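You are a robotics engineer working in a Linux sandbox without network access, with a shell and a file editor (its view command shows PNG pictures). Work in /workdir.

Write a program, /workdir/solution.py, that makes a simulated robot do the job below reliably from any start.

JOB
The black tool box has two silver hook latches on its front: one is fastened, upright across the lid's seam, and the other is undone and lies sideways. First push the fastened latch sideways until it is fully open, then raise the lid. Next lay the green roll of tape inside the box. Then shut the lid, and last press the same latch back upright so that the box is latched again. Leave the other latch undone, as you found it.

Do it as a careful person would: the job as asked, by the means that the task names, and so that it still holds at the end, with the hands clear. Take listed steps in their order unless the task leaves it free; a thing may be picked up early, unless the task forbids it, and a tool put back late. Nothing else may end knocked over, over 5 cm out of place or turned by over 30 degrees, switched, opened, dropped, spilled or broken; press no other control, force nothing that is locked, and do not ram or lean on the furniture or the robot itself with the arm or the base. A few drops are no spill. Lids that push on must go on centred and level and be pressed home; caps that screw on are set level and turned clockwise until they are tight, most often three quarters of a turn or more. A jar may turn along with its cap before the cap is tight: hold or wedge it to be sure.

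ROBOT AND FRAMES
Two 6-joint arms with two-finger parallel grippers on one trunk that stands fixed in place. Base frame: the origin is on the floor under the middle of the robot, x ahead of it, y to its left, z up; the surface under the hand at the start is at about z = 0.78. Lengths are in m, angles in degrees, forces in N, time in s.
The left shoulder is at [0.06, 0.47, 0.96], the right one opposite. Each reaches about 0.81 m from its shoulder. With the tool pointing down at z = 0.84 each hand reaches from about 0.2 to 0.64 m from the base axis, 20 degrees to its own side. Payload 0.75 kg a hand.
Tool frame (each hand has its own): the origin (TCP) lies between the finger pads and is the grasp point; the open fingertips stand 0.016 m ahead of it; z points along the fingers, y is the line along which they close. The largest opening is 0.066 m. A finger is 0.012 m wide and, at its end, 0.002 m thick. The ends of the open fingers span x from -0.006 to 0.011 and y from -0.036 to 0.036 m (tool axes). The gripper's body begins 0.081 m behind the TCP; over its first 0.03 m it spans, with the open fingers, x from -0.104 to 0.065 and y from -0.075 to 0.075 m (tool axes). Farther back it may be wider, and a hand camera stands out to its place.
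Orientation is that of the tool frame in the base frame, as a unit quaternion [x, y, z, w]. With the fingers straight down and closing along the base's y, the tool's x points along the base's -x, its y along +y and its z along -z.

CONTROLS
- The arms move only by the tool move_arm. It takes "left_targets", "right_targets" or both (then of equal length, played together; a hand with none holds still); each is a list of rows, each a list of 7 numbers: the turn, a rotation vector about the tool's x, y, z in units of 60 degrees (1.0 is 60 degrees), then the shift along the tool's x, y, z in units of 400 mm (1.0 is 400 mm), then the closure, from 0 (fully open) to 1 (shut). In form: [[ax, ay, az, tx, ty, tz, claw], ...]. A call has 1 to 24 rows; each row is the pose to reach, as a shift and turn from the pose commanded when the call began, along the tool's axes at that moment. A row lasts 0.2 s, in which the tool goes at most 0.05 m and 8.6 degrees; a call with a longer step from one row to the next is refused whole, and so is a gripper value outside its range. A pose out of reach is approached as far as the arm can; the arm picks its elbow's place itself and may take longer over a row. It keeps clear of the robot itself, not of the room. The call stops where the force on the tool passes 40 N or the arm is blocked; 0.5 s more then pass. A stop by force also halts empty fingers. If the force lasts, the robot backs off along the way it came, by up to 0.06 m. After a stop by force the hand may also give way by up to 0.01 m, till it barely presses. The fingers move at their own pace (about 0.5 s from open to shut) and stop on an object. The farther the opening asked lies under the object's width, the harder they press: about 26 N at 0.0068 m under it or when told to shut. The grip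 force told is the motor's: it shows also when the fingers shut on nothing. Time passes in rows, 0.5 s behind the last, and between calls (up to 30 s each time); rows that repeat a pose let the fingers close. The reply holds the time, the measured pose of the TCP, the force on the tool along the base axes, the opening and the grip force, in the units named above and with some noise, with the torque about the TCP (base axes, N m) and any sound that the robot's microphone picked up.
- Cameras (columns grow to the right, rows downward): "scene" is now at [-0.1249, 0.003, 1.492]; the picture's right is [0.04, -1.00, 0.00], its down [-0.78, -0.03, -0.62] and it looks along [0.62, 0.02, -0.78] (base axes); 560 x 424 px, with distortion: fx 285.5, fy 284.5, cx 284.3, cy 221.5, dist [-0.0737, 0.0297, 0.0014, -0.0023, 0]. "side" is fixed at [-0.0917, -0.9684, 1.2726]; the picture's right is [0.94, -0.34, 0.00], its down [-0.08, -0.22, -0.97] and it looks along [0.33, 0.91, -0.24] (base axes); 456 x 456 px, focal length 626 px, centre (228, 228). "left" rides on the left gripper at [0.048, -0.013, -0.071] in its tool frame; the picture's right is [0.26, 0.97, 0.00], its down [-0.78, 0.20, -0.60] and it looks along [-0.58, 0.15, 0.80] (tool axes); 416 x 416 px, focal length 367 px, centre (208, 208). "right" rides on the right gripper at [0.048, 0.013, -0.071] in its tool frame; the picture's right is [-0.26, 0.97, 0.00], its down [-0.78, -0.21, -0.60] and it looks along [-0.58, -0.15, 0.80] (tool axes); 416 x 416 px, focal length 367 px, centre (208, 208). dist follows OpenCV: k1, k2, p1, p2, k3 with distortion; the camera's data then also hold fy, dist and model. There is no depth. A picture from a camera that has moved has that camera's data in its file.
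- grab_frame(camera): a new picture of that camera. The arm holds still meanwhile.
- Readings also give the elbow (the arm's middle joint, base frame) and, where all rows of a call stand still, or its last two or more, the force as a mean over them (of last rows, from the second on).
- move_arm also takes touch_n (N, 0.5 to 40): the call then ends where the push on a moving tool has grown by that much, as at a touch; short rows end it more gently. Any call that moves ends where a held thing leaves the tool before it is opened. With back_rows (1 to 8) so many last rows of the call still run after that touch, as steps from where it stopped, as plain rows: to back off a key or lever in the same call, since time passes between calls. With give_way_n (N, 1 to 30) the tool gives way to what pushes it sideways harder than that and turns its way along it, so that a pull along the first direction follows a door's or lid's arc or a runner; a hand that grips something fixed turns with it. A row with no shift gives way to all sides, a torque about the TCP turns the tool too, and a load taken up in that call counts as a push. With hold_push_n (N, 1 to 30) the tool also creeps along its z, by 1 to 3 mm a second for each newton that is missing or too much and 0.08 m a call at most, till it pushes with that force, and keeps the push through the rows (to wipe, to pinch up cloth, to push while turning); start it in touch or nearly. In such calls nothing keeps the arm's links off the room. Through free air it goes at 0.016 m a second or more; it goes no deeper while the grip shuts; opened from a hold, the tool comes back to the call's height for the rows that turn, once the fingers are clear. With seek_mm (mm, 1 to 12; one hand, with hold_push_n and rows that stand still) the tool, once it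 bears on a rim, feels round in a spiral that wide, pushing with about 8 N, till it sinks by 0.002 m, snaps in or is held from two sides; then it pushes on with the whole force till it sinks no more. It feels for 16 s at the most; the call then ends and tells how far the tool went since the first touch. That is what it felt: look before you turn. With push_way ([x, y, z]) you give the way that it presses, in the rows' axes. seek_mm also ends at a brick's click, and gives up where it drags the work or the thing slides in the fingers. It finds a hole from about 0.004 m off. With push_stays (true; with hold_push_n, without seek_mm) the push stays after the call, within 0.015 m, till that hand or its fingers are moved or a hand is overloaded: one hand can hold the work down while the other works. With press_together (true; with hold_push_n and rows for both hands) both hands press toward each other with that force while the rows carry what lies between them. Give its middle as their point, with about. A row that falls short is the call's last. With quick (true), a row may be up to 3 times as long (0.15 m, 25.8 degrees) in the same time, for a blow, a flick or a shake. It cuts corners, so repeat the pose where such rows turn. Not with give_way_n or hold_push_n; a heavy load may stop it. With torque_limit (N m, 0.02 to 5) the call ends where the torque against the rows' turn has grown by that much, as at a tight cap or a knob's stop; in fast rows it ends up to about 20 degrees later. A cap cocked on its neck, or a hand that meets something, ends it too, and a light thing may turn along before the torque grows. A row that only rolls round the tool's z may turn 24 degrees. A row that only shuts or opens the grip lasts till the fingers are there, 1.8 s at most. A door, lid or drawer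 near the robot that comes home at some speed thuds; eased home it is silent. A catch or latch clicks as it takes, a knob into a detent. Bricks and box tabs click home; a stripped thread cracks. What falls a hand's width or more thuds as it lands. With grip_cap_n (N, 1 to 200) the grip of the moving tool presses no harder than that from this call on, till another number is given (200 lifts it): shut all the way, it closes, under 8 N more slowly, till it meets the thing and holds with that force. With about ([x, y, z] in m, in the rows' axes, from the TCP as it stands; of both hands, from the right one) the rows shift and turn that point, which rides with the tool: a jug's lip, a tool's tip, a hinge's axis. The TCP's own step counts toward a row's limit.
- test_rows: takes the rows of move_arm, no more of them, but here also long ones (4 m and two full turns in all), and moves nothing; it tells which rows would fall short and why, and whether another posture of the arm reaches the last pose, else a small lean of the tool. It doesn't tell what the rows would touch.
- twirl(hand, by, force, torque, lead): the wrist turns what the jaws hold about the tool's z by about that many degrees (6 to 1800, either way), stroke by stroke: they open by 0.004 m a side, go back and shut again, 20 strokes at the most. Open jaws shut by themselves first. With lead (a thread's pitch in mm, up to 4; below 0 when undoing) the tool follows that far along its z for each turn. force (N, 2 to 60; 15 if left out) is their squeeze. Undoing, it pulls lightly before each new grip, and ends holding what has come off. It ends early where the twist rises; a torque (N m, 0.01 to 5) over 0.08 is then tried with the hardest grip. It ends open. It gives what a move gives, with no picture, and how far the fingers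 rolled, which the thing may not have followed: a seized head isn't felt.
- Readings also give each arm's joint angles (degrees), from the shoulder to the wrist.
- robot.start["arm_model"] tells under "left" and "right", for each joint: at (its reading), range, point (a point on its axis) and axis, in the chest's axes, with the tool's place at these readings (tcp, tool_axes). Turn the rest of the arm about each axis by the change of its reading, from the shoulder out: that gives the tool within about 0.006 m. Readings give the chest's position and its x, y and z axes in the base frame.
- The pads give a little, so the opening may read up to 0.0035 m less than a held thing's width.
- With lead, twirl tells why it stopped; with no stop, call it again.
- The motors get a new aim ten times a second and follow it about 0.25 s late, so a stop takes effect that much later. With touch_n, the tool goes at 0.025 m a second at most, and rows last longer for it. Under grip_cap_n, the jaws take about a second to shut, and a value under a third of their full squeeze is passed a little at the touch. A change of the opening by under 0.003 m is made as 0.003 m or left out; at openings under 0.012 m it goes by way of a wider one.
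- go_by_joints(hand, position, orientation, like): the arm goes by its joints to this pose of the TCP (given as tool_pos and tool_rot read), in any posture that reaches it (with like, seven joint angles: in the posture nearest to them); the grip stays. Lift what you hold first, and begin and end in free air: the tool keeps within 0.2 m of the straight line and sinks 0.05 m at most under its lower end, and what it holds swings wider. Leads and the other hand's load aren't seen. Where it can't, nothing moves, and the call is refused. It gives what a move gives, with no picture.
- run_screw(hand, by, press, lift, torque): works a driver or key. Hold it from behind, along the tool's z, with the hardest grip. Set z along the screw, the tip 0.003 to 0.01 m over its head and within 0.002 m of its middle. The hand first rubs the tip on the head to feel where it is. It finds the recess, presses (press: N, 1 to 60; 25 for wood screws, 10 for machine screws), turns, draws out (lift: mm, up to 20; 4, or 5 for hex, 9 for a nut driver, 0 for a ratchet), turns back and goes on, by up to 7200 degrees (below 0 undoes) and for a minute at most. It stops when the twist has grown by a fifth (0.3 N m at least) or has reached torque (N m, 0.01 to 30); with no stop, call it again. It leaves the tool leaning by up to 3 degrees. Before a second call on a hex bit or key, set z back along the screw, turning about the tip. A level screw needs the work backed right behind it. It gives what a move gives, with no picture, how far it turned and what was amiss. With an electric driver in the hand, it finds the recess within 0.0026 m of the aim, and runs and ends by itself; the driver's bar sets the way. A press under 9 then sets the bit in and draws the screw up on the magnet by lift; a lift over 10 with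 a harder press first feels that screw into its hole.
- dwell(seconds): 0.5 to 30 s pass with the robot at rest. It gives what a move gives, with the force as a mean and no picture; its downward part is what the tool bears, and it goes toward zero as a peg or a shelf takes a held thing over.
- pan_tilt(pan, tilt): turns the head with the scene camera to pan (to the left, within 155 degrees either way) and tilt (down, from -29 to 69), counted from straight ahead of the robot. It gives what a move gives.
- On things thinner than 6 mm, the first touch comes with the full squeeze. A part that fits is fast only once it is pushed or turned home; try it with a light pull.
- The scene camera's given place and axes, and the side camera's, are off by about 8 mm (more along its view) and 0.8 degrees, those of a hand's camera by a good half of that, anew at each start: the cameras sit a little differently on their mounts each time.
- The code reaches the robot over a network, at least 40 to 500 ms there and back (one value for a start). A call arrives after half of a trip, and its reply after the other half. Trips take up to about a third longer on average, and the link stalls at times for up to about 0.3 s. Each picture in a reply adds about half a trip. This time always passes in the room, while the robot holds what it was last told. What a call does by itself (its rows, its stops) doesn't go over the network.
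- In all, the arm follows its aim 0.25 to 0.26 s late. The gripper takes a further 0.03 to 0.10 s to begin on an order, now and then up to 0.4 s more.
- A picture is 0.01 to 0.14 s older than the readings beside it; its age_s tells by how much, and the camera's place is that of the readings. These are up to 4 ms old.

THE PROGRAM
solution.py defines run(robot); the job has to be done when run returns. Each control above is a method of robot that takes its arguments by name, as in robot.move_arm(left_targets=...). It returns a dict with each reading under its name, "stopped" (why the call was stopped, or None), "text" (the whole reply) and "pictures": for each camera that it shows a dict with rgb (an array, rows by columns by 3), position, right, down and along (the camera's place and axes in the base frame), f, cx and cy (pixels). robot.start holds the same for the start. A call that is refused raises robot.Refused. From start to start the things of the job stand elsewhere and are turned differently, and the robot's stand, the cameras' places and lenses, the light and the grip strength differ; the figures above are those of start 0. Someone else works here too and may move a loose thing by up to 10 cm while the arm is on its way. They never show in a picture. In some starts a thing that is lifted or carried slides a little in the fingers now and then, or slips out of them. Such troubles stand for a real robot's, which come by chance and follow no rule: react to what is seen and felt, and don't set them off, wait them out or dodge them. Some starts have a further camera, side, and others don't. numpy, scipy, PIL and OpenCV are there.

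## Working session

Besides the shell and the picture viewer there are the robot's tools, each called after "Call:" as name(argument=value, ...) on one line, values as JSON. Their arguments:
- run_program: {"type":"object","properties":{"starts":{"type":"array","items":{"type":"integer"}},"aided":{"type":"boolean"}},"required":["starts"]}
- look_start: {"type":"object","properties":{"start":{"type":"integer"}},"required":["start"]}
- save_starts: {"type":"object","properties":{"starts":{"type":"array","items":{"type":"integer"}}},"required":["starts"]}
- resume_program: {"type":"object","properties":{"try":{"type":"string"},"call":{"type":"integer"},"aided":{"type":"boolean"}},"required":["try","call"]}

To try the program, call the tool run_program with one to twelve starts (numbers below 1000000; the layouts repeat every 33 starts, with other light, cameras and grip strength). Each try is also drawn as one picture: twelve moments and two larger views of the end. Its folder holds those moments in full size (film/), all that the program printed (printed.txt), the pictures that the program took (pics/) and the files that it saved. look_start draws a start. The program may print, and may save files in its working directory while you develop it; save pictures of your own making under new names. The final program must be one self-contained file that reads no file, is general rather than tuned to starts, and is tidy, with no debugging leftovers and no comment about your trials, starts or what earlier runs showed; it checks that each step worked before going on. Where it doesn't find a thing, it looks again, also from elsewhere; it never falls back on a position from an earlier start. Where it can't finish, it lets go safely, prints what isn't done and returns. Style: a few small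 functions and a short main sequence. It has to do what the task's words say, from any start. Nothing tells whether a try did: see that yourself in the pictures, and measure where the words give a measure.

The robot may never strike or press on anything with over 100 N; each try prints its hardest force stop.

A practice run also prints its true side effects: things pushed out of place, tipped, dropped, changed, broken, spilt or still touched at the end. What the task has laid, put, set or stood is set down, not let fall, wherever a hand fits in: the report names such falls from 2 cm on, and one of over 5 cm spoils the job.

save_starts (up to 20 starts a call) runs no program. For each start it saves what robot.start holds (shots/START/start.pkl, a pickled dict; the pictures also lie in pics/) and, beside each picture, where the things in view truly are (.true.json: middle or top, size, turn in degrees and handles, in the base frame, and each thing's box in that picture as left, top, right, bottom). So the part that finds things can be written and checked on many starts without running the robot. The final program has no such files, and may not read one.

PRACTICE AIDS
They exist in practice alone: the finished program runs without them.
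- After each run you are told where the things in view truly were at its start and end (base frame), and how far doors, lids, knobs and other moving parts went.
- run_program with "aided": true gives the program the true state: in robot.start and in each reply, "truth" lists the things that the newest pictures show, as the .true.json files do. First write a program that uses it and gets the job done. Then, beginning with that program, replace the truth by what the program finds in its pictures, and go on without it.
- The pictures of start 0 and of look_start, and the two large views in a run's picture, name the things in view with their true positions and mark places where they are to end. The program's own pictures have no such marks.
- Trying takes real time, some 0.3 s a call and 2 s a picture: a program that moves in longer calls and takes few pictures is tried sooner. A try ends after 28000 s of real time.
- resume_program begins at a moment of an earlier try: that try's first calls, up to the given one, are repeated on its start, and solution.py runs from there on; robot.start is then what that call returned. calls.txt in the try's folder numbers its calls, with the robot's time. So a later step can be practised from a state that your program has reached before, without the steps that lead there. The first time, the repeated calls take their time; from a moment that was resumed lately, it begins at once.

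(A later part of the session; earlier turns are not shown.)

```bash
cd /workdir && cat src/b_robot.py
```

```text
# ---------------------------------------------------------------- arms

class Failed(Exception):
    """A step that could not be done."""


def require(condition, complaint):
    if not condition:
        raise Failed(complaint)


class Hand:
    """One arm. Its moves are given as true poses: they allow for the joints' errors and friction."""
    JOINTS = [0, 1, 3, 4, 5, 6]
    # Friction: a joint turns only once its command leads it by this much, besides its sag.
    PLAY = np.radians([0.18, 0.9, 0.42, 0.2, 0.3, 0.2])

    def __init__(self, robot, side):
        self.robot, self.side = robot, side
        model = robot.start["arm_model"][side]
        chest = pose(np.transpose(robot.start["chest axes"]), robot.start["chest position"])
        self.axes = np.array(model["axis"])[self.JOINTS] @ chest[:3, :3].T
        self.points = apply(chest, model["point"])[self.JOINTS]
        self.rest = chest @ pose(spin(rotvec(np.transpose(model["tool_axes"]))), model["tcp"])
        self.rest_joints = np.radians(model["at"])[self.JOINTS]
        self.limits = np.radians(model["range"])[self.JOINTS].T
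        s = 1 if side == "left" else -1
        self.nominal_mount = pose(spin(rotvec([[0.2561 * s, -0.7757, -0.5768], [0.9666, 0.2053 * s, 0.153 * s],
                                               [0, -0.5968, 0.8024]])), [0.048, -0.0128 * s, -0.0703])
        self.mount, self.errors, self.closure, self.load = self.nominal_mount, np.zeros(6), 0.0, []
        self.read(robot.start)
        self.aim, self.sag = self.reading, np.zeros(6)

    def read(self, reply):
        self.reading = pose(Rotation.from_quat(reply[self.side + "_tool_rot"]).as_matrix(),
                            reply[self.side + "_tool_pos"])
        self.joints = self.solve(self.reading, np.radians(reply[self.side + "_joint angles"])[self.JOINTS])
        self.width = reply[self.side + "_grip_width"]
        self.heard_thud = "thud" in reply.get("text", "")

    def chain(self, joints):
        """The tool's pose at these joint angles, and the twist that each joint gives it."""
        frame, lines = np.eye(4), []
        for axis, point, rotation in zip(self.axes, self.points,
                                         spin(self.axes * (joints - self.rest_joints)[:, None])):
            lines.append((frame[:3, :3] @ axis, apply(frame, point)))
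            frame = frame @ pose(rotation, point - rotation @ point)
        frame = frame @ self.rest
        axes, points = np.swapaxes(lines, 0, 1)
        return frame, np.c_[np.cross(axes, frame[:3, 3] - points), axes].T

    def solve(self, target, joints, errors=0):
        """Joint readings near the given ones that bring the tool as close to target as it gets."""
        weights, (low, high) = np.array([1, 1, 1, 0.2, 0.2, 0.2]), self.limits
        for _ in range(60):
            frame, twists = self.chain(joints + errors)
            rows, short = twists * weights[:, None], gap(target, frame) * weights
            rows[:, np.where(short @ rows > 0, joints >= high, joints <= low)] = 0
            step = np.linalg.solve(rows.T @ rows + (1e-5 + 0.1 * norm(short)) * np.eye(6), short @ rows)
            joints = np.clip(joints + step / max(1, norm(step) / 0.3), low, high)
            if norm(step) < 1e-5:
                break
        return joints

    def reaches(self, target):
        nearest = self.chain(self.solve(target, self.joints, self.errors) + self.errors)[0]
        return norm(gap(target, nearest)[:3]) < 0.01

    @property
    def frame(self):
        return self.chain(self.joints + self.errors)[0]

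    @property
    def holds_tape(self):
        return self.closure > 0.1 and self.width > 1.7 * TAPE_RADIUS

    def set_opening(self, width):
        closure = float(np.clip(1 - width / 0.066, 0, 1))
        if closure != self.closure:
            self.closure, self.load = closure, []
            self.play([self.aim] * 3)

    def play(self, aims):
        """Command these poses, one a row."""
        for first in range(0, len(aims), 24):
            steps = [inv(self.aim) @ aim for aim in aims[first:first + 24]]
            rows = [[*np.degrees(rotvec(s[:3, :3])) / 60, *s[:3, 3] / 0.4, self.closure] for s in steps]
            reply = self.robot.move_arm(**{self.side + "_targets": np.array(rows).tolist()})
            self.read(reply)
            if reply["stopped"]:
                self.aim, self.sag = self.reading, np.zeros(6)
                raise Failed(reply["stopped"])
            self.aim = self.aim @ steps[-1]

    def lead(self):
        return self.solve(self.aim, self.joints) - self.joints

    def follow(self, *targets, pace=0.03, free=True):
        """Go through the targets in straight lines, by at most `pace` a row. In free air, learn the sag."""
        joints, turned_at, way, lead, aims = self.joints, self.joints, np.zeros(6), self.lead(), [self.aim]
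        for target in subdivide([self.frame, *targets], pace)[1:]:
            wanted = self.solve(target, joints, self.errors)
            moves = np.abs(wanted - joints) > np.radians(0.06)
            turned_at = np.where(moves & (way * (wanted - joints) <= 0), joints, turned_at)
            way, joints = np.where(moves, np.sign(wanted - joints), way), np.where(moves, wanted, joints)
            lead = np.where(way, self.sag + way * self.PLAY, lead)
            aims.append(self.chain(np.clip(wanted + lead, *self.limits))[0])
        self.play(subdivide(aims, 0.045)[1:] + aims[-1:])
        if free:
            lead, turned = self.lead(), way * (self.joints - turned_at) > np.radians(0.15)
            self.sag = np.where(turned, lead - way * self.PLAY, self.sag.clip(lead - self.PLAY, lead + self.PLAY))

    def settle(self, target, within=0.0015, pace=0.02):
        """Go to target and work off what the arm falls short."""
        for _ in range(4):
            self.follow(target, pace=pace)
            short = norm(gap(target, self.frame)[:3])
            if short < within:
                return
        require(short < within + 0.008, f"the {self.side} hand does not get there")


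def subdivide(frames, pace):
    """The same path in steps of at most `pace` metres, and of a turn in keeping with that."""
    path = frames[:1]
    for start, end in zip(frames, frames[1:]):
        twist = gap(end, start)
        count = int(max(norm(twist[:3]) / pace, norm(twist[3:]) / min(5 * pace, 0.14))) + 1
        path += [nudge(start, twist * k / count) for k in range(1, count + 1)]
    return path


# ---------------------------------------------------------------- what is known

class World:
    """A Gaussian estimate of the box, its moving parts, the tape and the errors of cameras and joints."""
    BOX, LID, HOOKS, TAPE = [0, 1, 2], 3, [4, 5], [6, 7]
    ERRORS = {"scene": [*range(8, 14)], "left": [*range(14, 20)], "right": [*range(20, 26)]}

    def __init__(self, robot):
        self.robot = robot
        self.hands = {side: Hand(robot, side) for side in ("left", "right")}
        self.left, self.right = self.hands.values()
        self.state = np.r_[0.37, 0.14, 0, 0, 0, LATCH_OPEN, np.zeros(20)]
        self.cov = np.diag(np.r_[0.05, 0.07, 10, [0.1] * 5, 0.004, 0.004, 0.008, [0.012] * 3, [0.023] * 12] ** 2)
        self.latch = None

    def box(self, state=None):
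        x, y, yaw = (self.state if state is None else state)[self.BOX]
        return pose(turn("z", yaw), [x, y, 0])

    def supposing(self, part, value, spread):
        """The estimate with one part forgotten, and taken to be at about this value."""
        state, cov = self.state.copy(), self.cov.copy()
        cov[part], cov[:, part] = 0, 0
        state[part], cov[part, part] = value, spread ** 2
        return state, cov

    def expect(self, part, value, spread):
        self.state, self.cov = self.supposing(part, value, spread)

    def loosen(self, part, spread):
        self.cov[part, part] += np.square(spread)

    def snap(self, camera):
        """A new picture, which knows where its camera truly is in a given state."""
        view, errors = View(self.robot.grab_frame(camera=camera)["pictures"][camera]), self.ERRORS[camera]
        view.errors = errors
        if camera == "scene":
            view.camera = lambda state: view.frame @ nudge(np.eye(4), state[errors])
            return view
        hand = self.hands[camera]
        joints = hand.solve(view.frame @ inv(hand.nominal_mount), hand.joints)
        view.camera = lambda state: hand.chain(joints + state[errors])[0] @ hand.mount
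        for outline in (*fingers(FINGER, hand.width), *fingers(KNUCKLE, hand.width), *hand.load):
            view.hide(apply(inv(hand.mount), outline))
        self.loosen(errors, 0.006)
        return view

    def box_model(self, view, only=None):
        def parts(state):
            eye = inv(view.camera(state))
            box = eye @ self.box(state)
            return {"deck": (eye, DECK), "body": (box, BODY), self.LID: (box @ lid_frame(state[self.LID]), LID),
                    **{part: (box @ hook_frame(k, state[part]), HOOK) for k, part in enumerate(self.HOOKS)}}

        def projection(state, margin):
            solids = parts(state)
            pieces = {part: visible_pieces(view, *solids[part], solids.values(), margin)
                      for part in only or ["body", self.LID, *self.HOOKS]}
            return lambda state: view.pixels(np.concatenate(
                [apply(frame, pieces[part]) for part, (frame, _) in parts(state).items() if part in pieces]))
        return projection

    def tape_model(self, view):
        def projection(state, _):
            foot = circle_pieces(TAPE_RADIUS, 0, 60)
            toward = view.camera(state)[:2, 3] - state[self.TAPE] - foot[:, 0, :2]
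            pieces = np.concatenate([circle_pieces(TAPE_RADIUS, TAPE_HEIGHT, 60),
                                     circle_pieces(TAPE_CORE, TAPE_HEIGHT, 40),
                                     foot[(toward * foot[:, 0, :2]).sum(1) > 0.0005]])
            return lambda state: view.pixels(apply(inv(view.camera(state)), pieces + [*state[self.TAPE], TABLE]))
        return projection

    def learn(self, view, model, parts, priors, proof=None, least=0.62, enough=0.77):
        """Fit a model to a picture. Tells whether it matched; a poor match is not taken up."""
        match, state, cov = fit(view, model, priors, parts + view.errors, enough, proof)
        if match >= least:
            self.state, self.cov = state, cov
            for side, hand in self.hands.items():
                hand.errors = state[self.ERRORS[side]]
        return match >= least

    def see_box(self, hand):
        """Look at the box from a hand."""
        view = self.snap(hand)
        return self.learn(view, self.box_model(view), [*self.BOX, self.LID], [(self.state, self.cov)])

    def see_whole_box(self):
        """Look at the box from the head. An open lid shows as a plain panel behind it, where else the bench shows."""
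        def panel_agrees(state):
            panel = np.stack(np.meshgrid(np.linspace(-0.085, 0.07, 12), np.linspace(-0.17, 0.17, 24), 0.93), -1)
            seen = apply(inv(view.camera(state)) @ self.box(state) @ lid_frame(LID_OPEN), panel.reshape(-1, 3))
            red, green, blue = view.log[view.cells(view.pixels(seen))].T
            return float((green.std() + 3 * (red - blue).std() < 0.6) == (state[self.LID] > LID_OPEN / 2))
        view = self.snap("scene")
        lids = sorted((0, LID_OPEN), key=lambda lid: abs(lid - self.state[self.LID]))
        priors = [self.supposing(self.LID, lid, 2.5) for lid in lids]
        return self.learn(view, self.box_model(view), [*self.BOX, self.LID], priors, panel_agrees, 0.72, 0.87)

    def see_latch(self, hook, expected):
        """Look at the box from the left hand, and measure this latch's angle."""
        view, part = self.snap("left"), self.HOOKS[hook]
        priors = [self.supposing(part, angle, 7) for angle in (expected, *np.linspace(0, LATCH_OPEN, 6))]
        require(self.learn(view, self.box_model(view), [*self.BOX, part], priors,
                           lambda state: view.support(self.box_model(view, [part])(state, 0)(state))),
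                "the latch is not to be seen")
        return self.state[part]

    def see_tape(self, camera):
        """Look for the tape by its colour. From a hand, its outline also tells how far off it is."""
        def green_share(state):
            ring = circle_pieces(0.025, TABLE + TAPE_HEIGHT, 30)[:, 0] + [*state[self.TAPE], 0]
            return view.greenness(view.pixels(apply(inv(view.camera(state)), ring))).mean() + 0.2
        view = self.snap(camera)
        spot = view.green_ring(view.camera(self.state), TABLE + TAPE_HEIGHT)
        priors = [] if spot is None else [self.supposing(self.TAPE, spot, 0.012)]
        if camera != "scene":
            return self.learn(view, self.tape_model(view), self.TAPE, [(self.state, self.cov), *priors], green_share)
        if priors:
            self.state, self.cov = priors[0]
        return bool(priors)


def calibrate(hand, picture):
    """Find how the hand's camera sits on its mount from the outlines of the fingers."""
    view = View(picture)
    pieces = np.concatenate([pieces_along([(o[0], o[1]), (o[3], o[4])], 18) for o in fingers(FINGER, hand.width)]
                            + [pieces_along([(o[1], o[2])], 8) for o in fingers(FINGER, hand.width)])

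    def mount(state):
        return hand.nominal_mount @ nudge(np.eye(4), state)

    def project(state):
        return view.pixels(apply(inv(mount(state)), pieces))
    prior = np.r_[0, 0.0006, -0.004, 0, 0, 0], np.diag(np.r_[0.0025, 0.0025, 0.0055, [0.008] * 3] ** 2)
    match, state, _ = fit(view, lambda *_: project, [prior], [*range(6)], 0.9, noise=1.5)
    return match, mount(state)
```

```bash
cd /workdir && cat src/c_task.py; cat src/z_dev.py; cat mk.sh notes.sh lidnotes.sh
```

```text
# ---------------------------------------------------------------- getting about

PARK = {"left": tool([0.25, 0.36, 1.12]), "right": tool([0.25, -0.33, 1.08])}
CLEAR, HOLD_DEPTH, TAB_RADIUS = 1.06, 0.03, 0.038
# The two corners of a fingertip (tool frame); the heel is the lower one when the hand leans.
TOE, HEEL = np.array([-0.0009, 0, 0.016]), np.array([0.009, 0, 0.016])


def above(frame):
    """The same pose, at a height that is clear of the box."""
    return raised(frame, max(0, CLEAR - frame[2, 3]))


@contextmanager
def at_work(hand, back=0.0):
    """However the work ends: back off along the fingers, rise clear of the box and park, open."""
    sag = hand.sag
    try:
        yield hand
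    finally:
        hand.sag, free = sag, drawn_back(hand.frame, back)
        hand.follow(free, above(free), pace=0.02)
        hand.follow(PARK[hand.side], pace=0.04)
        if not hand.holds_tape:
            hand.set_opening(0.066)


def prepare(world):
    """Park the hands, and set each one's camera by its fingers."""
    for side, hand in world.hands.items():
        found = [calibrate(hand, world.robot.start["pictures"][side])]
        hand.follow(PARK[side], pace=0.04)
        if found[0][0] < 0.9:
            found.append(calibrate(hand, world.robot.grab_frame(camera=side)["pictures"][side]))
        hand.mount = max(found, key=lambda result: result[0])[1]


def survey(world):
    """See from the head where the box stands and whether it is open."""
    world.loosen(world.BOX, [0.04, 0.04, 6])
    for pan, tilt in ((5, 52), (20, 46), (-10, 58)):
        world.robot.pan_tilt(pan=pan, tilt=tilt)
        if world.see_whole_box():
            return
    raise Failed("the box is not to be seen")


# ---------------------------------------------------------------- the latch

def face_latch(world, hook):
    """Bring the left hand before a latch and measure its angle."""
    target = world.box() @ tool(PIVOTS[hook] + [-0.13, 0.02, 0.1], 20, -10)
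    world.left.follow(above(target), target, pace=0.04)
    return world.see_latch(hook, world.state[world.HOOKS[hook]])


def find_fastened_latch(world):
    with at_work(world.left):
        world.latch = next((hook for hook in (0, 1) if face_latch(world, hook) < LATCH_OPEN / 2), None)
    require(world.latch is not None, "no latch is fastened")


@contextmanager
def box_held(world):
    """Press on the lid with the right hand: the box is so light that it would slide before the latch turns."""
    def on_lid(offset, pitch):
        return world.box() @ tool(np.add([0.025, -0.165, LID[0, 2, 1]], offset), pitch, 75, at=HEEL)
    with at_work(world.right) as right:
        right.follow(on_lid([-0.03, -0.09, 0.1], 15), pace=0.04)
        require(world.see_box("right"), "the box is not where it was")
        right.set_opening(0)
        right.follow(on_lid([0, 0, 0.03], 30))
        right.follow(on_lid([0, 0, -0.002], 30), pace=0.01)
        right.follow(on_lid([-0.003, -0.007, -HOLD_DEPTH], 30), pace=0.005)
        require(apply(right.frame, HEEL)[2] > LID[0, 2, 1] - HOLD_DEPTH / 2, "the right hand does not bear on the lid")
        yield


def latch_pose(world, degrees, way, push, off=0.0):
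    """A fingertip of the open left hand on the latch's tab, on the side from which it turns this way.

    The finger is aimed `push` beyond the tab's face and `off` away from the box.
    """
    if way > 0:
        # At first the finger keeps in front of the pin that the hook catches.
        shift = [-np.interp(degrees, [15, 45], [0.0095, 0.005]) - off, 0, 0.0065]
        face, pitch, yaw = -0.008, 45, -10
    else:
        shift = [-0.004 - off, 0, -0.013 * np.sin(np.radians(degrees))]
        face, pitch, yaw = -0.012, 55, 5
    point = PIVOTS[world.latch] + turn("x", degrees) @ [0, face - way * push, TAB_RADIUS] + shift
    return world.box() @ tool(point, pitch, yaw, at=TOE + [0, 0.0335 * way, 0])


def swing_latch(world, goal):
    """Push the latch round to the goal in short strokes, each harder by what the last one fell short."""
    def measure(expected):
        world.loosen(world.BOX, [0.002, 0.003, 0.6])
        return world.see_latch(world.latch, np.clip(expected, 0, LATCH_OPEN))
    way, push = 1 if goal else -1, 0.004
    with box_held(world), at_work(world.left, back=0.04) as left:
        angle = face_latch(world, world.latch)
        for off in (0.03, 0):
            left.settle(latch_pose(world, angle, way, -0.011, off))
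            angle = measure(angle)
        for _ in range(8):
            if way * (goal - angle) < 1.5:
                break
            stroke = np.linspace(angle, angle + way * min(way * (goal - angle) + 4, 26), 6)
            left.follow(*[latch_pose(world, degrees, way, push) for degrees in stroke[1:]], pace=0.005, free=False)
            angle = measure(stroke[-1])
            push = np.clip(push + way * np.radians(stroke[-1] - angle) * TAB_RADIUS, 0.002, 0.025)
        left.follow(latch_pose(world, angle, way, -0.009), pace=0.005, free=False)
        left.follow(latch_pose(world, angle, way, -0.009, 0.02), pace=0.01)
        require(abs(measure(angle) - goal) < 3, "the latch has not come round")


# ---------------------------------------------------------------- the lid

CAGE = 0.03


def lip_pose(world, degrees, way):
    """The left hand with the lid's lip loose between its fingers, so that the lid can fall neither way.

    To keep within reach, the hand turns less than the lid. The finger that bears the lid stays close
    to its wall: the lower one, except while the lid is drawn forward to its balance.
    """
    swerve, rise = np.interp(degrees, [0, 80], [15, 34]), np.interp(degrees, [0, 8, 72, LID_OPEN], [-4, 3, 3, 45])
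    rotation = turn("y", -rise) @ tool([0, 0, 0], 90, -swerve, 90)[:3, :3]
    finger, height = (1, np.interp(rise, [3, 45], [0.024, 0.027])) if way < 0 and rise > 3 else (-1, -0.006)
    tip = [LID[0, 0, 0] - 0.005, 0, LID[0, 2, 0] + height] - rotation @ (HEEL + [0, finger * CAGE / 2, 0])
    return world.box() @ lid_frame(degrees) @ pose(rotation, tip)


def swing_lid(world, goal):
    """Ease the lid up or down to the goal, with a look after each stretch. A thud means that it has fallen."""
    start, way = world.state[world.LID], 1 if goal else -1
    if abs(start - goal) < 6:
        return
    with at_work(world.left, back=0.05) as left:
        left.follow(above(drawn_back(lip_pose(world, start, way), 0.055)), pace=0.04)
        for distance in (0.055, 0.028):
            left.settle(drawn_back(lip_pose(world, start, way), distance), within=0.003)
            require(world.see_box("left"), "the lid is not where it was")
        left.set_opening(CAGE)
        left.settle(lip_pose(world, start, way), pace=0.008)
        for stretch in np.linspace(start, goal, 25)[1:].reshape(8, -1):
            left.follow(*[lip_pose(world, degrees, way) for degrees in stretch],
                        pace=0.01 if abs(stretch[-1] - goal) > 1 else 0.003)
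            if left.heard_thud:
                break
            world.loosen(world.BOX, [0.001, 0.001, 0.3])
            world.expect(world.LID, stretch[-1], 2.5)
            world.see_box("left")
    survey(world)
    require(abs(world.state[world.LID] - goal) < 6, "the lid has not followed")


# ---------------------------------------------------------------- the tape

LEAN, GRIP_HEIGHT = 36, 0.004


def tape_pose(world, spot, level, behind=0.0, lean=LEAN):
    """The right hand, pointing along the box, round a tape that lies at this spot, or some way behind it."""
    yaw = world.state[world.BOX[2]] + 90
    return tool(np.r_[spot, level + GRIP_HEIGHT] + turn("z", yaw) @ [0.003 - behind, 0, 0], lean, yaw, at=HEEL)


def in_box(world, spot):
    return (np.abs(apply(inv(world.box()), [*spot, 0])[:2]) < BODY[0, :2, 1]).all()


def berth(world):
    """Where the tape is to lie: as near the right arm as leaves room for the hand."""
    return apply(world.box(), [-0.01, -0.056, 0])[:2]


def find_tape(world):
    """Look for the tape from the head, then from the right hand, over the table and into the box."""
    if world.see_tape("scene"):
        return
    for spot in ([0.33, -0.2], [0.47, -0.15], berth(world)):
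        world.right.follow(tape_pose(world, spot, TABLE + 0.22, 0.14, 5), pace=0.04)
        if world.see_tape("right"):
            return
    raise Failed("the tape is not to be seen")


def pick_tape(world):
    """Close in on the tape, looking again at each stage in case it has been moved, and grip it."""
    def target(height, behind, lean=LEAN):
        return tape_pose(world, world.state[world.TAPE], TABLE + height, behind, lean)
    right = world.right
    right.follow(above(target(0.15, 0.1, 5)), target(0.15, 0.1, 5), pace=0.04)
    require(world.see_tape("right"), "the tape is not where it was")
    for height, behind in ((0.05, 0.07), (0.008, 0.042)):
        right.settle(target(height, behind), within=0.002)
        before = world.state[world.TAPE]
        require(world.see_tape("right") and norm(world.state[world.TAPE] - before) < 0.02, "the tape has been moved")
    right.settle(target(0, 0.028), within=0.001)
    right.follow(target(0, 0), pace=0.004)
    right.set_opening(0.045)
    require(right.holds_tape, "the fingers have missed the tape")
    outline = np.concatenate([circle_pieces(0.036, TABLE + height, 16)[:, 0] for height in (-0.002, 0.023)])
    right.load = [apply(inv(right.frame), outline + [*world.state[world.TAPE], 0])]


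def lay_in_box(world):
    """Carry the tape over the box's right wall and set it down on the floor."""
    def target(height, behind=0.0, lean=LEAN):
        return tape_pose(world, berth(world), BOX_FLOOR + height, behind, lean)
    right = world.right
    right.follow(raised(right.frame, 0.17), pace=0.02)
    right.follow(target(0.2, 0.27, 10))
    world.loosen(world.BOX, [0.003, 0.003, 0.6])
    require(world.see_box("right"), "the box is not where it was")
    require(right.reaches(target(0)), "the box is out of reach")
    right.follow(target(0.15, 0.12), target(0.11, 0.04), pace=0.02)
    right.settle(target(0.09, 0.03), within=0.002)
    right.follow(target(0.04), target(0.02), pace=0.008)
    right.follow(target(-0.003), pace=0.004)
    require(right.holds_tape, "the tape has slipped")
    right.set_opening(0.066)
    right.follow(target(0.04), target(0.09, 0.03), target(0.16, 0.09), pace=0.01)


def stow_tape(world):
    """Lay the tape in the box and see that it lies there. Failing that, put it back."""
    with at_work(world.right) as right:
        find_tape(world)
        if in_box(world, world.state[world.TAPE]):
            return
        pick_tape(world)
        grip = right.frame
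        try:
            lay_in_box(world)
        finally:
            if right.holds_tape:
                right.follow(above(right.frame), above(grip), pace=0.02)
                right.follow(grip, pace=0.008)
                right.set_opening(0.066)
        world.expect(world.TAPE, berth(world), 0.01)
        right.follow(tape_pose(world, berth(world), TABLE + 0.2, 0.15, 5))
        require(world.see_tape("right") and in_box(world, world.state[world.TAPE]), "the tape is not in the box")


# ---------------------------------------------------------------- the job

def attempt(world, step, *arguments, tries=4):
    """Do a step; after a failure, look the place over and try it again."""
    for tried in range(1, tries + 1):
        try:
            survey(world)
            return step(world, *arguments)
        except Failed as complaint:
            print(f"{step.__name__}, try {tried}: {complaint}")
    raise Failed("giving up")


def run(robot):
    world = World(robot)
    steps = [("find the fastened latch", find_fastened_latch),
             ("open the latch", swing_latch, LATCH_OPEN),
             ("raise the lid", swing_lid, LID_OPEN),
             ("lay the tape in the box", stow_tape),
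             ("shut the lid", swing_lid, 0),
             ("fasten the latch", swing_latch, 0)]
    try:
        prepare(world)
        while steps:
            attempt(world, *steps[0][1:])
            steps.pop(0)
        print("Done: the tape is in the box, and the box is shut and latched.")
    except (Failed, robot.Refused) as complaint:
        print(f"Stopped ({complaint}). Not done:", ", ".join(step[0] for step in steps))


# ---------------------------------------------------------------- dev harness
import pickle, time, base64, sys
np.set_printoptions(precision=1, suppress=True, linewidth=200)
TRUTH, LOG, MOVES, CHECK, NOTES = {}, [], [], {}, []
def say(*a):
    NOTES.append(' '.join(str(x) for x in a))
class Spy:
    def __init__(s, robot):
        s.r = robot; s.start = robot.start; s.Refused = robot.Refused; s.n = 0; s.note(robot.start); s.last=robot.start
    def note(s, r):
        for t in r.get('truth') or []: TRUTH[t['name']] = t
    def __getattr__(s, name):
        def call(**kw):
            r = getattr(s.r, name)(**kw); s.note(r); s.n += 1
            if name != 'grab_frame' and 'time' in r: s.last = r
            odd = [l for l in r['text'].split('\n') if not l.startswith(('time', 'left_', 'right_', 'chest', 'head', 'left joints', 'right joints', 'stops so far'))]
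            odd = [l for l in odd if name != 'grab_frame' or 'heard' in l]
            if odd: print('   !!', s.n, name, odd); say('   !!', s.n, name, odd)
            return r
        return call
def tru():
    g = lambda n: TRUTH.get(n, {})
    return 'T h %s l %s b %s %s t %s %s' % (g('right tool box hook').get('now'), g('tool box lid').get('now'), g('tool box').get('centre',[0,0])[:2], g('tool box').get('yaw'), g('insulating tape').get('centre'), g('insulating tape').get('tilt'))
def where():
    f = sys._getframe(2)
    while f and f.f_code.co_name in ('follow', 'settle', 'play', 'dfollow', 'dlearn', 'see_box', 'see_whole_box', 'see_tape', 'see_latch', 'dlatch', 'measure', 'dtape'): f = f.f_back
    return f.f_code.co_name[:12] if f else ''
def draw(view, model, state, name, k=2):
    uv = model(state, 0)(state)[:, 0]
    im = cv2.resize((255 * (view.rgb[..., ::-1] / 255.) ** .6).astype(np.uint8), None, fx=k, fy=k, interpolation=cv2.INTER_CUBIC)
    for (u, v), ok in zip(uv, view.shows(uv)):
        if ok: cv2.circle(im, (int((u + .5) * k), int((v + .5) * k)), 1, (0, 255, 0), -1)
    cv2.imwrite(name, im)
_snap, _learn, _fit, _latch, _tape = World.snap, World.learn, fit, World.see_latch, World.see_tape
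LAST = []
def fit(*a, **k):
    LAST[:] = _fit(*a, **k); return tuple(LAST)
def snap(s, camera):
    cov = s.cov.copy(); v = _snap(s, camera); v.n = s.robot.n; v.name = camera; s_view[:] = [v]
    LOG.append(dict(n=v.n, camera=camera, state=s.state.copy(), cov=cov, truth=dict(TRUTH), picture=v.picture, where=where(),
                    hands={k: dict(joints=h.joints, mount=h.mount, width=h.width, closure=h.closure, load=h.load) for k, h in s.hands.items()}))
    return v
s_view = []
def dlearn(s, view, model, *a, **k):
    before = {k: h.frame for k, h in s.hands.items()}; b0 = s.box(); t = time.time()
    m = _learn(s, view, model, *a, **k)
    d = gap(inv(s.box()) @ s.hands[view.name].frame, inv(b0) @ before[view.name])[:3] * 1000 if view.name in before else ''
    say('  look', view.n, where(), view.name, 'match %.2f' % LAST[0], '' if m else 'REJECTED', 'shift', d, s.state[3:4], s.state[:3] * [1000, 1000, 1], s.state[6:8] * 1000, '%.1fs' % (time.time() - t), tru())
    if where() == 'swing_lid' and view.name == 'left':
        f = inv(s.box() @ lid_frame(s.state[3])) @ s.left.frame
        say('     heels (off wall, y, t)', [(apply(f, HEEL + [0, k * s.left.width / 2, 0]) - [-0.104, 0, 0.904]) * [-1000, 1000, 1000] for k in (-1, 1)])
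    draw(view, model, LAST[1], 'fit_%03d.jpg' % view.n); LOG[-1].update(after=LAST[1].copy(), match=LAST[0])
    return m
def dlatch(s, hook, e):
    a = _latch(s, hook, e); say('     latch %.1f' % a, TRUTH.get('right tool box hook', {}).get('now')); LOG[-1]['latch'] = a
    return a
def dtape(s, camera):
    a = _tape(s, camera); say('     tape', s.robot.n, camera, a, s.state[6:8] * 1000, tru()); return a
World.snap, World.learn, World.see_latch, World.see_tape = snap, dlearn, dlatch, dtape
_follow = Hand.follow
def dfollow(s, *t, **k):
    q0 = s.joints.copy()
    try: _follow(s, *t, **k)
    finally:
        MOVES.append(dict(n=s.robot.n, side=s.side, q0=q0, q=s.joints.copy(), lead=s.lead(),  err=gap(s.frame, t[-1]), sag=s.sag.copy()))
        say('move', s.robot.n, where(), s.side, 'err', gap(s.frame, t[-1])[:3] * 1000, 'F', np.array(s.robot.last[s.side + '_wrist_force']), 'w %.1f' % (s.width * 1000), 'lead', np.degrees(s.lead()), tru())
Hand.follow = dfollow
_vi = View.__init__
def vi(s, picture): _vi(s, picture); s.picture = picture
View.__init__ = vi
def checkpoint(world, name):
    d = {k: v for k, v in world.__dict__.items() if k not in ('robot', 'hands', 'left', 'right')}
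    CHECK[name] = pickle.loads(pickle.dumps((world.robot.n, d, {s: {k: v for k, v in h.__dict__.items() if k != 'robot'} for s, h in world.hands.items()}, dict(TRUTH))))
    say('CHECKPOINT', name, world.robot.n)
def restored(robot):
    n, d, hands, t = pickle.loads(base64.b64decode(SAVED)); w = World.__new__(World); w.__dict__.update(d); w.robot = robot; robot.n = n; w.hands = {}; TRUTH.update(t)
    for s, hd in hands.items():
        h = w.hands[s] = Hand.__new__(Hand); h.__dict__.update(hd); h.robot = robot
    w.left, w.right = w.hands.values()
    return w
_attempt, COUNT = attempt, [0]
def attempt(world, *a, **k):
    COUNT[0] += 1
    if COUNT[0] < globals().get('FIRST', 0): return
    checkpoint(world, str(COUNT[0])); return _attempt(world, *a, **k)
_run = run
def run(robot):
    global World, prepare
    spy = Spy(robot); W = World
    if 'SAVED' in globals():
        w = restored(spy); World = type('W', (W,), {'__new__': lambda c, r: w}); prepare = lambda w: None
    try: _run(spy)
    finally:
        pickle.dump(dict(start={k: v for k, v in robot.start.items() if k != 'pictures'}, log=LOG, moves=MOVES), open('log.pkl', 'wb'))
        pickle.dump(CHECK, open('check.pkl', 'wb')); open('notes.txt', 'w').write('\n'.join(NOTES) + '\n')
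        print('calls', spy.n, 'time', spy.last['time'], 'low matches', [(e['n'], round(e['match'], 2)) for e in LOG if e.get('match', 1) < 0.72])
#!/bin/sh
cat src/a_base.py src/b_robot.py src/c_task.py "$@" src/z_dev.py > solution.py
#!/bin/sh
# notes.sh RUN [from-call] : compact notes
cut -c1-260 runs/$1/notes.txt | sed 's/lead \[[^]]*\]//; s/\[0\. 0\.\] //' | awk -v a=${2:-0} -v b=${3:-9999} '($1=="move"||$1=="look"||$1=="!!"){n=$2} n>=a&&n<=b'
#!/bin/sh
./notes.sh "$@" | grep -E 'swing_lid|heels|!!' | sed 's/T h [-0-9.]*//; s/ t \[.*//; s/array//g; s/swing_lid left//; s/heels (off wall, y, t)//'
```

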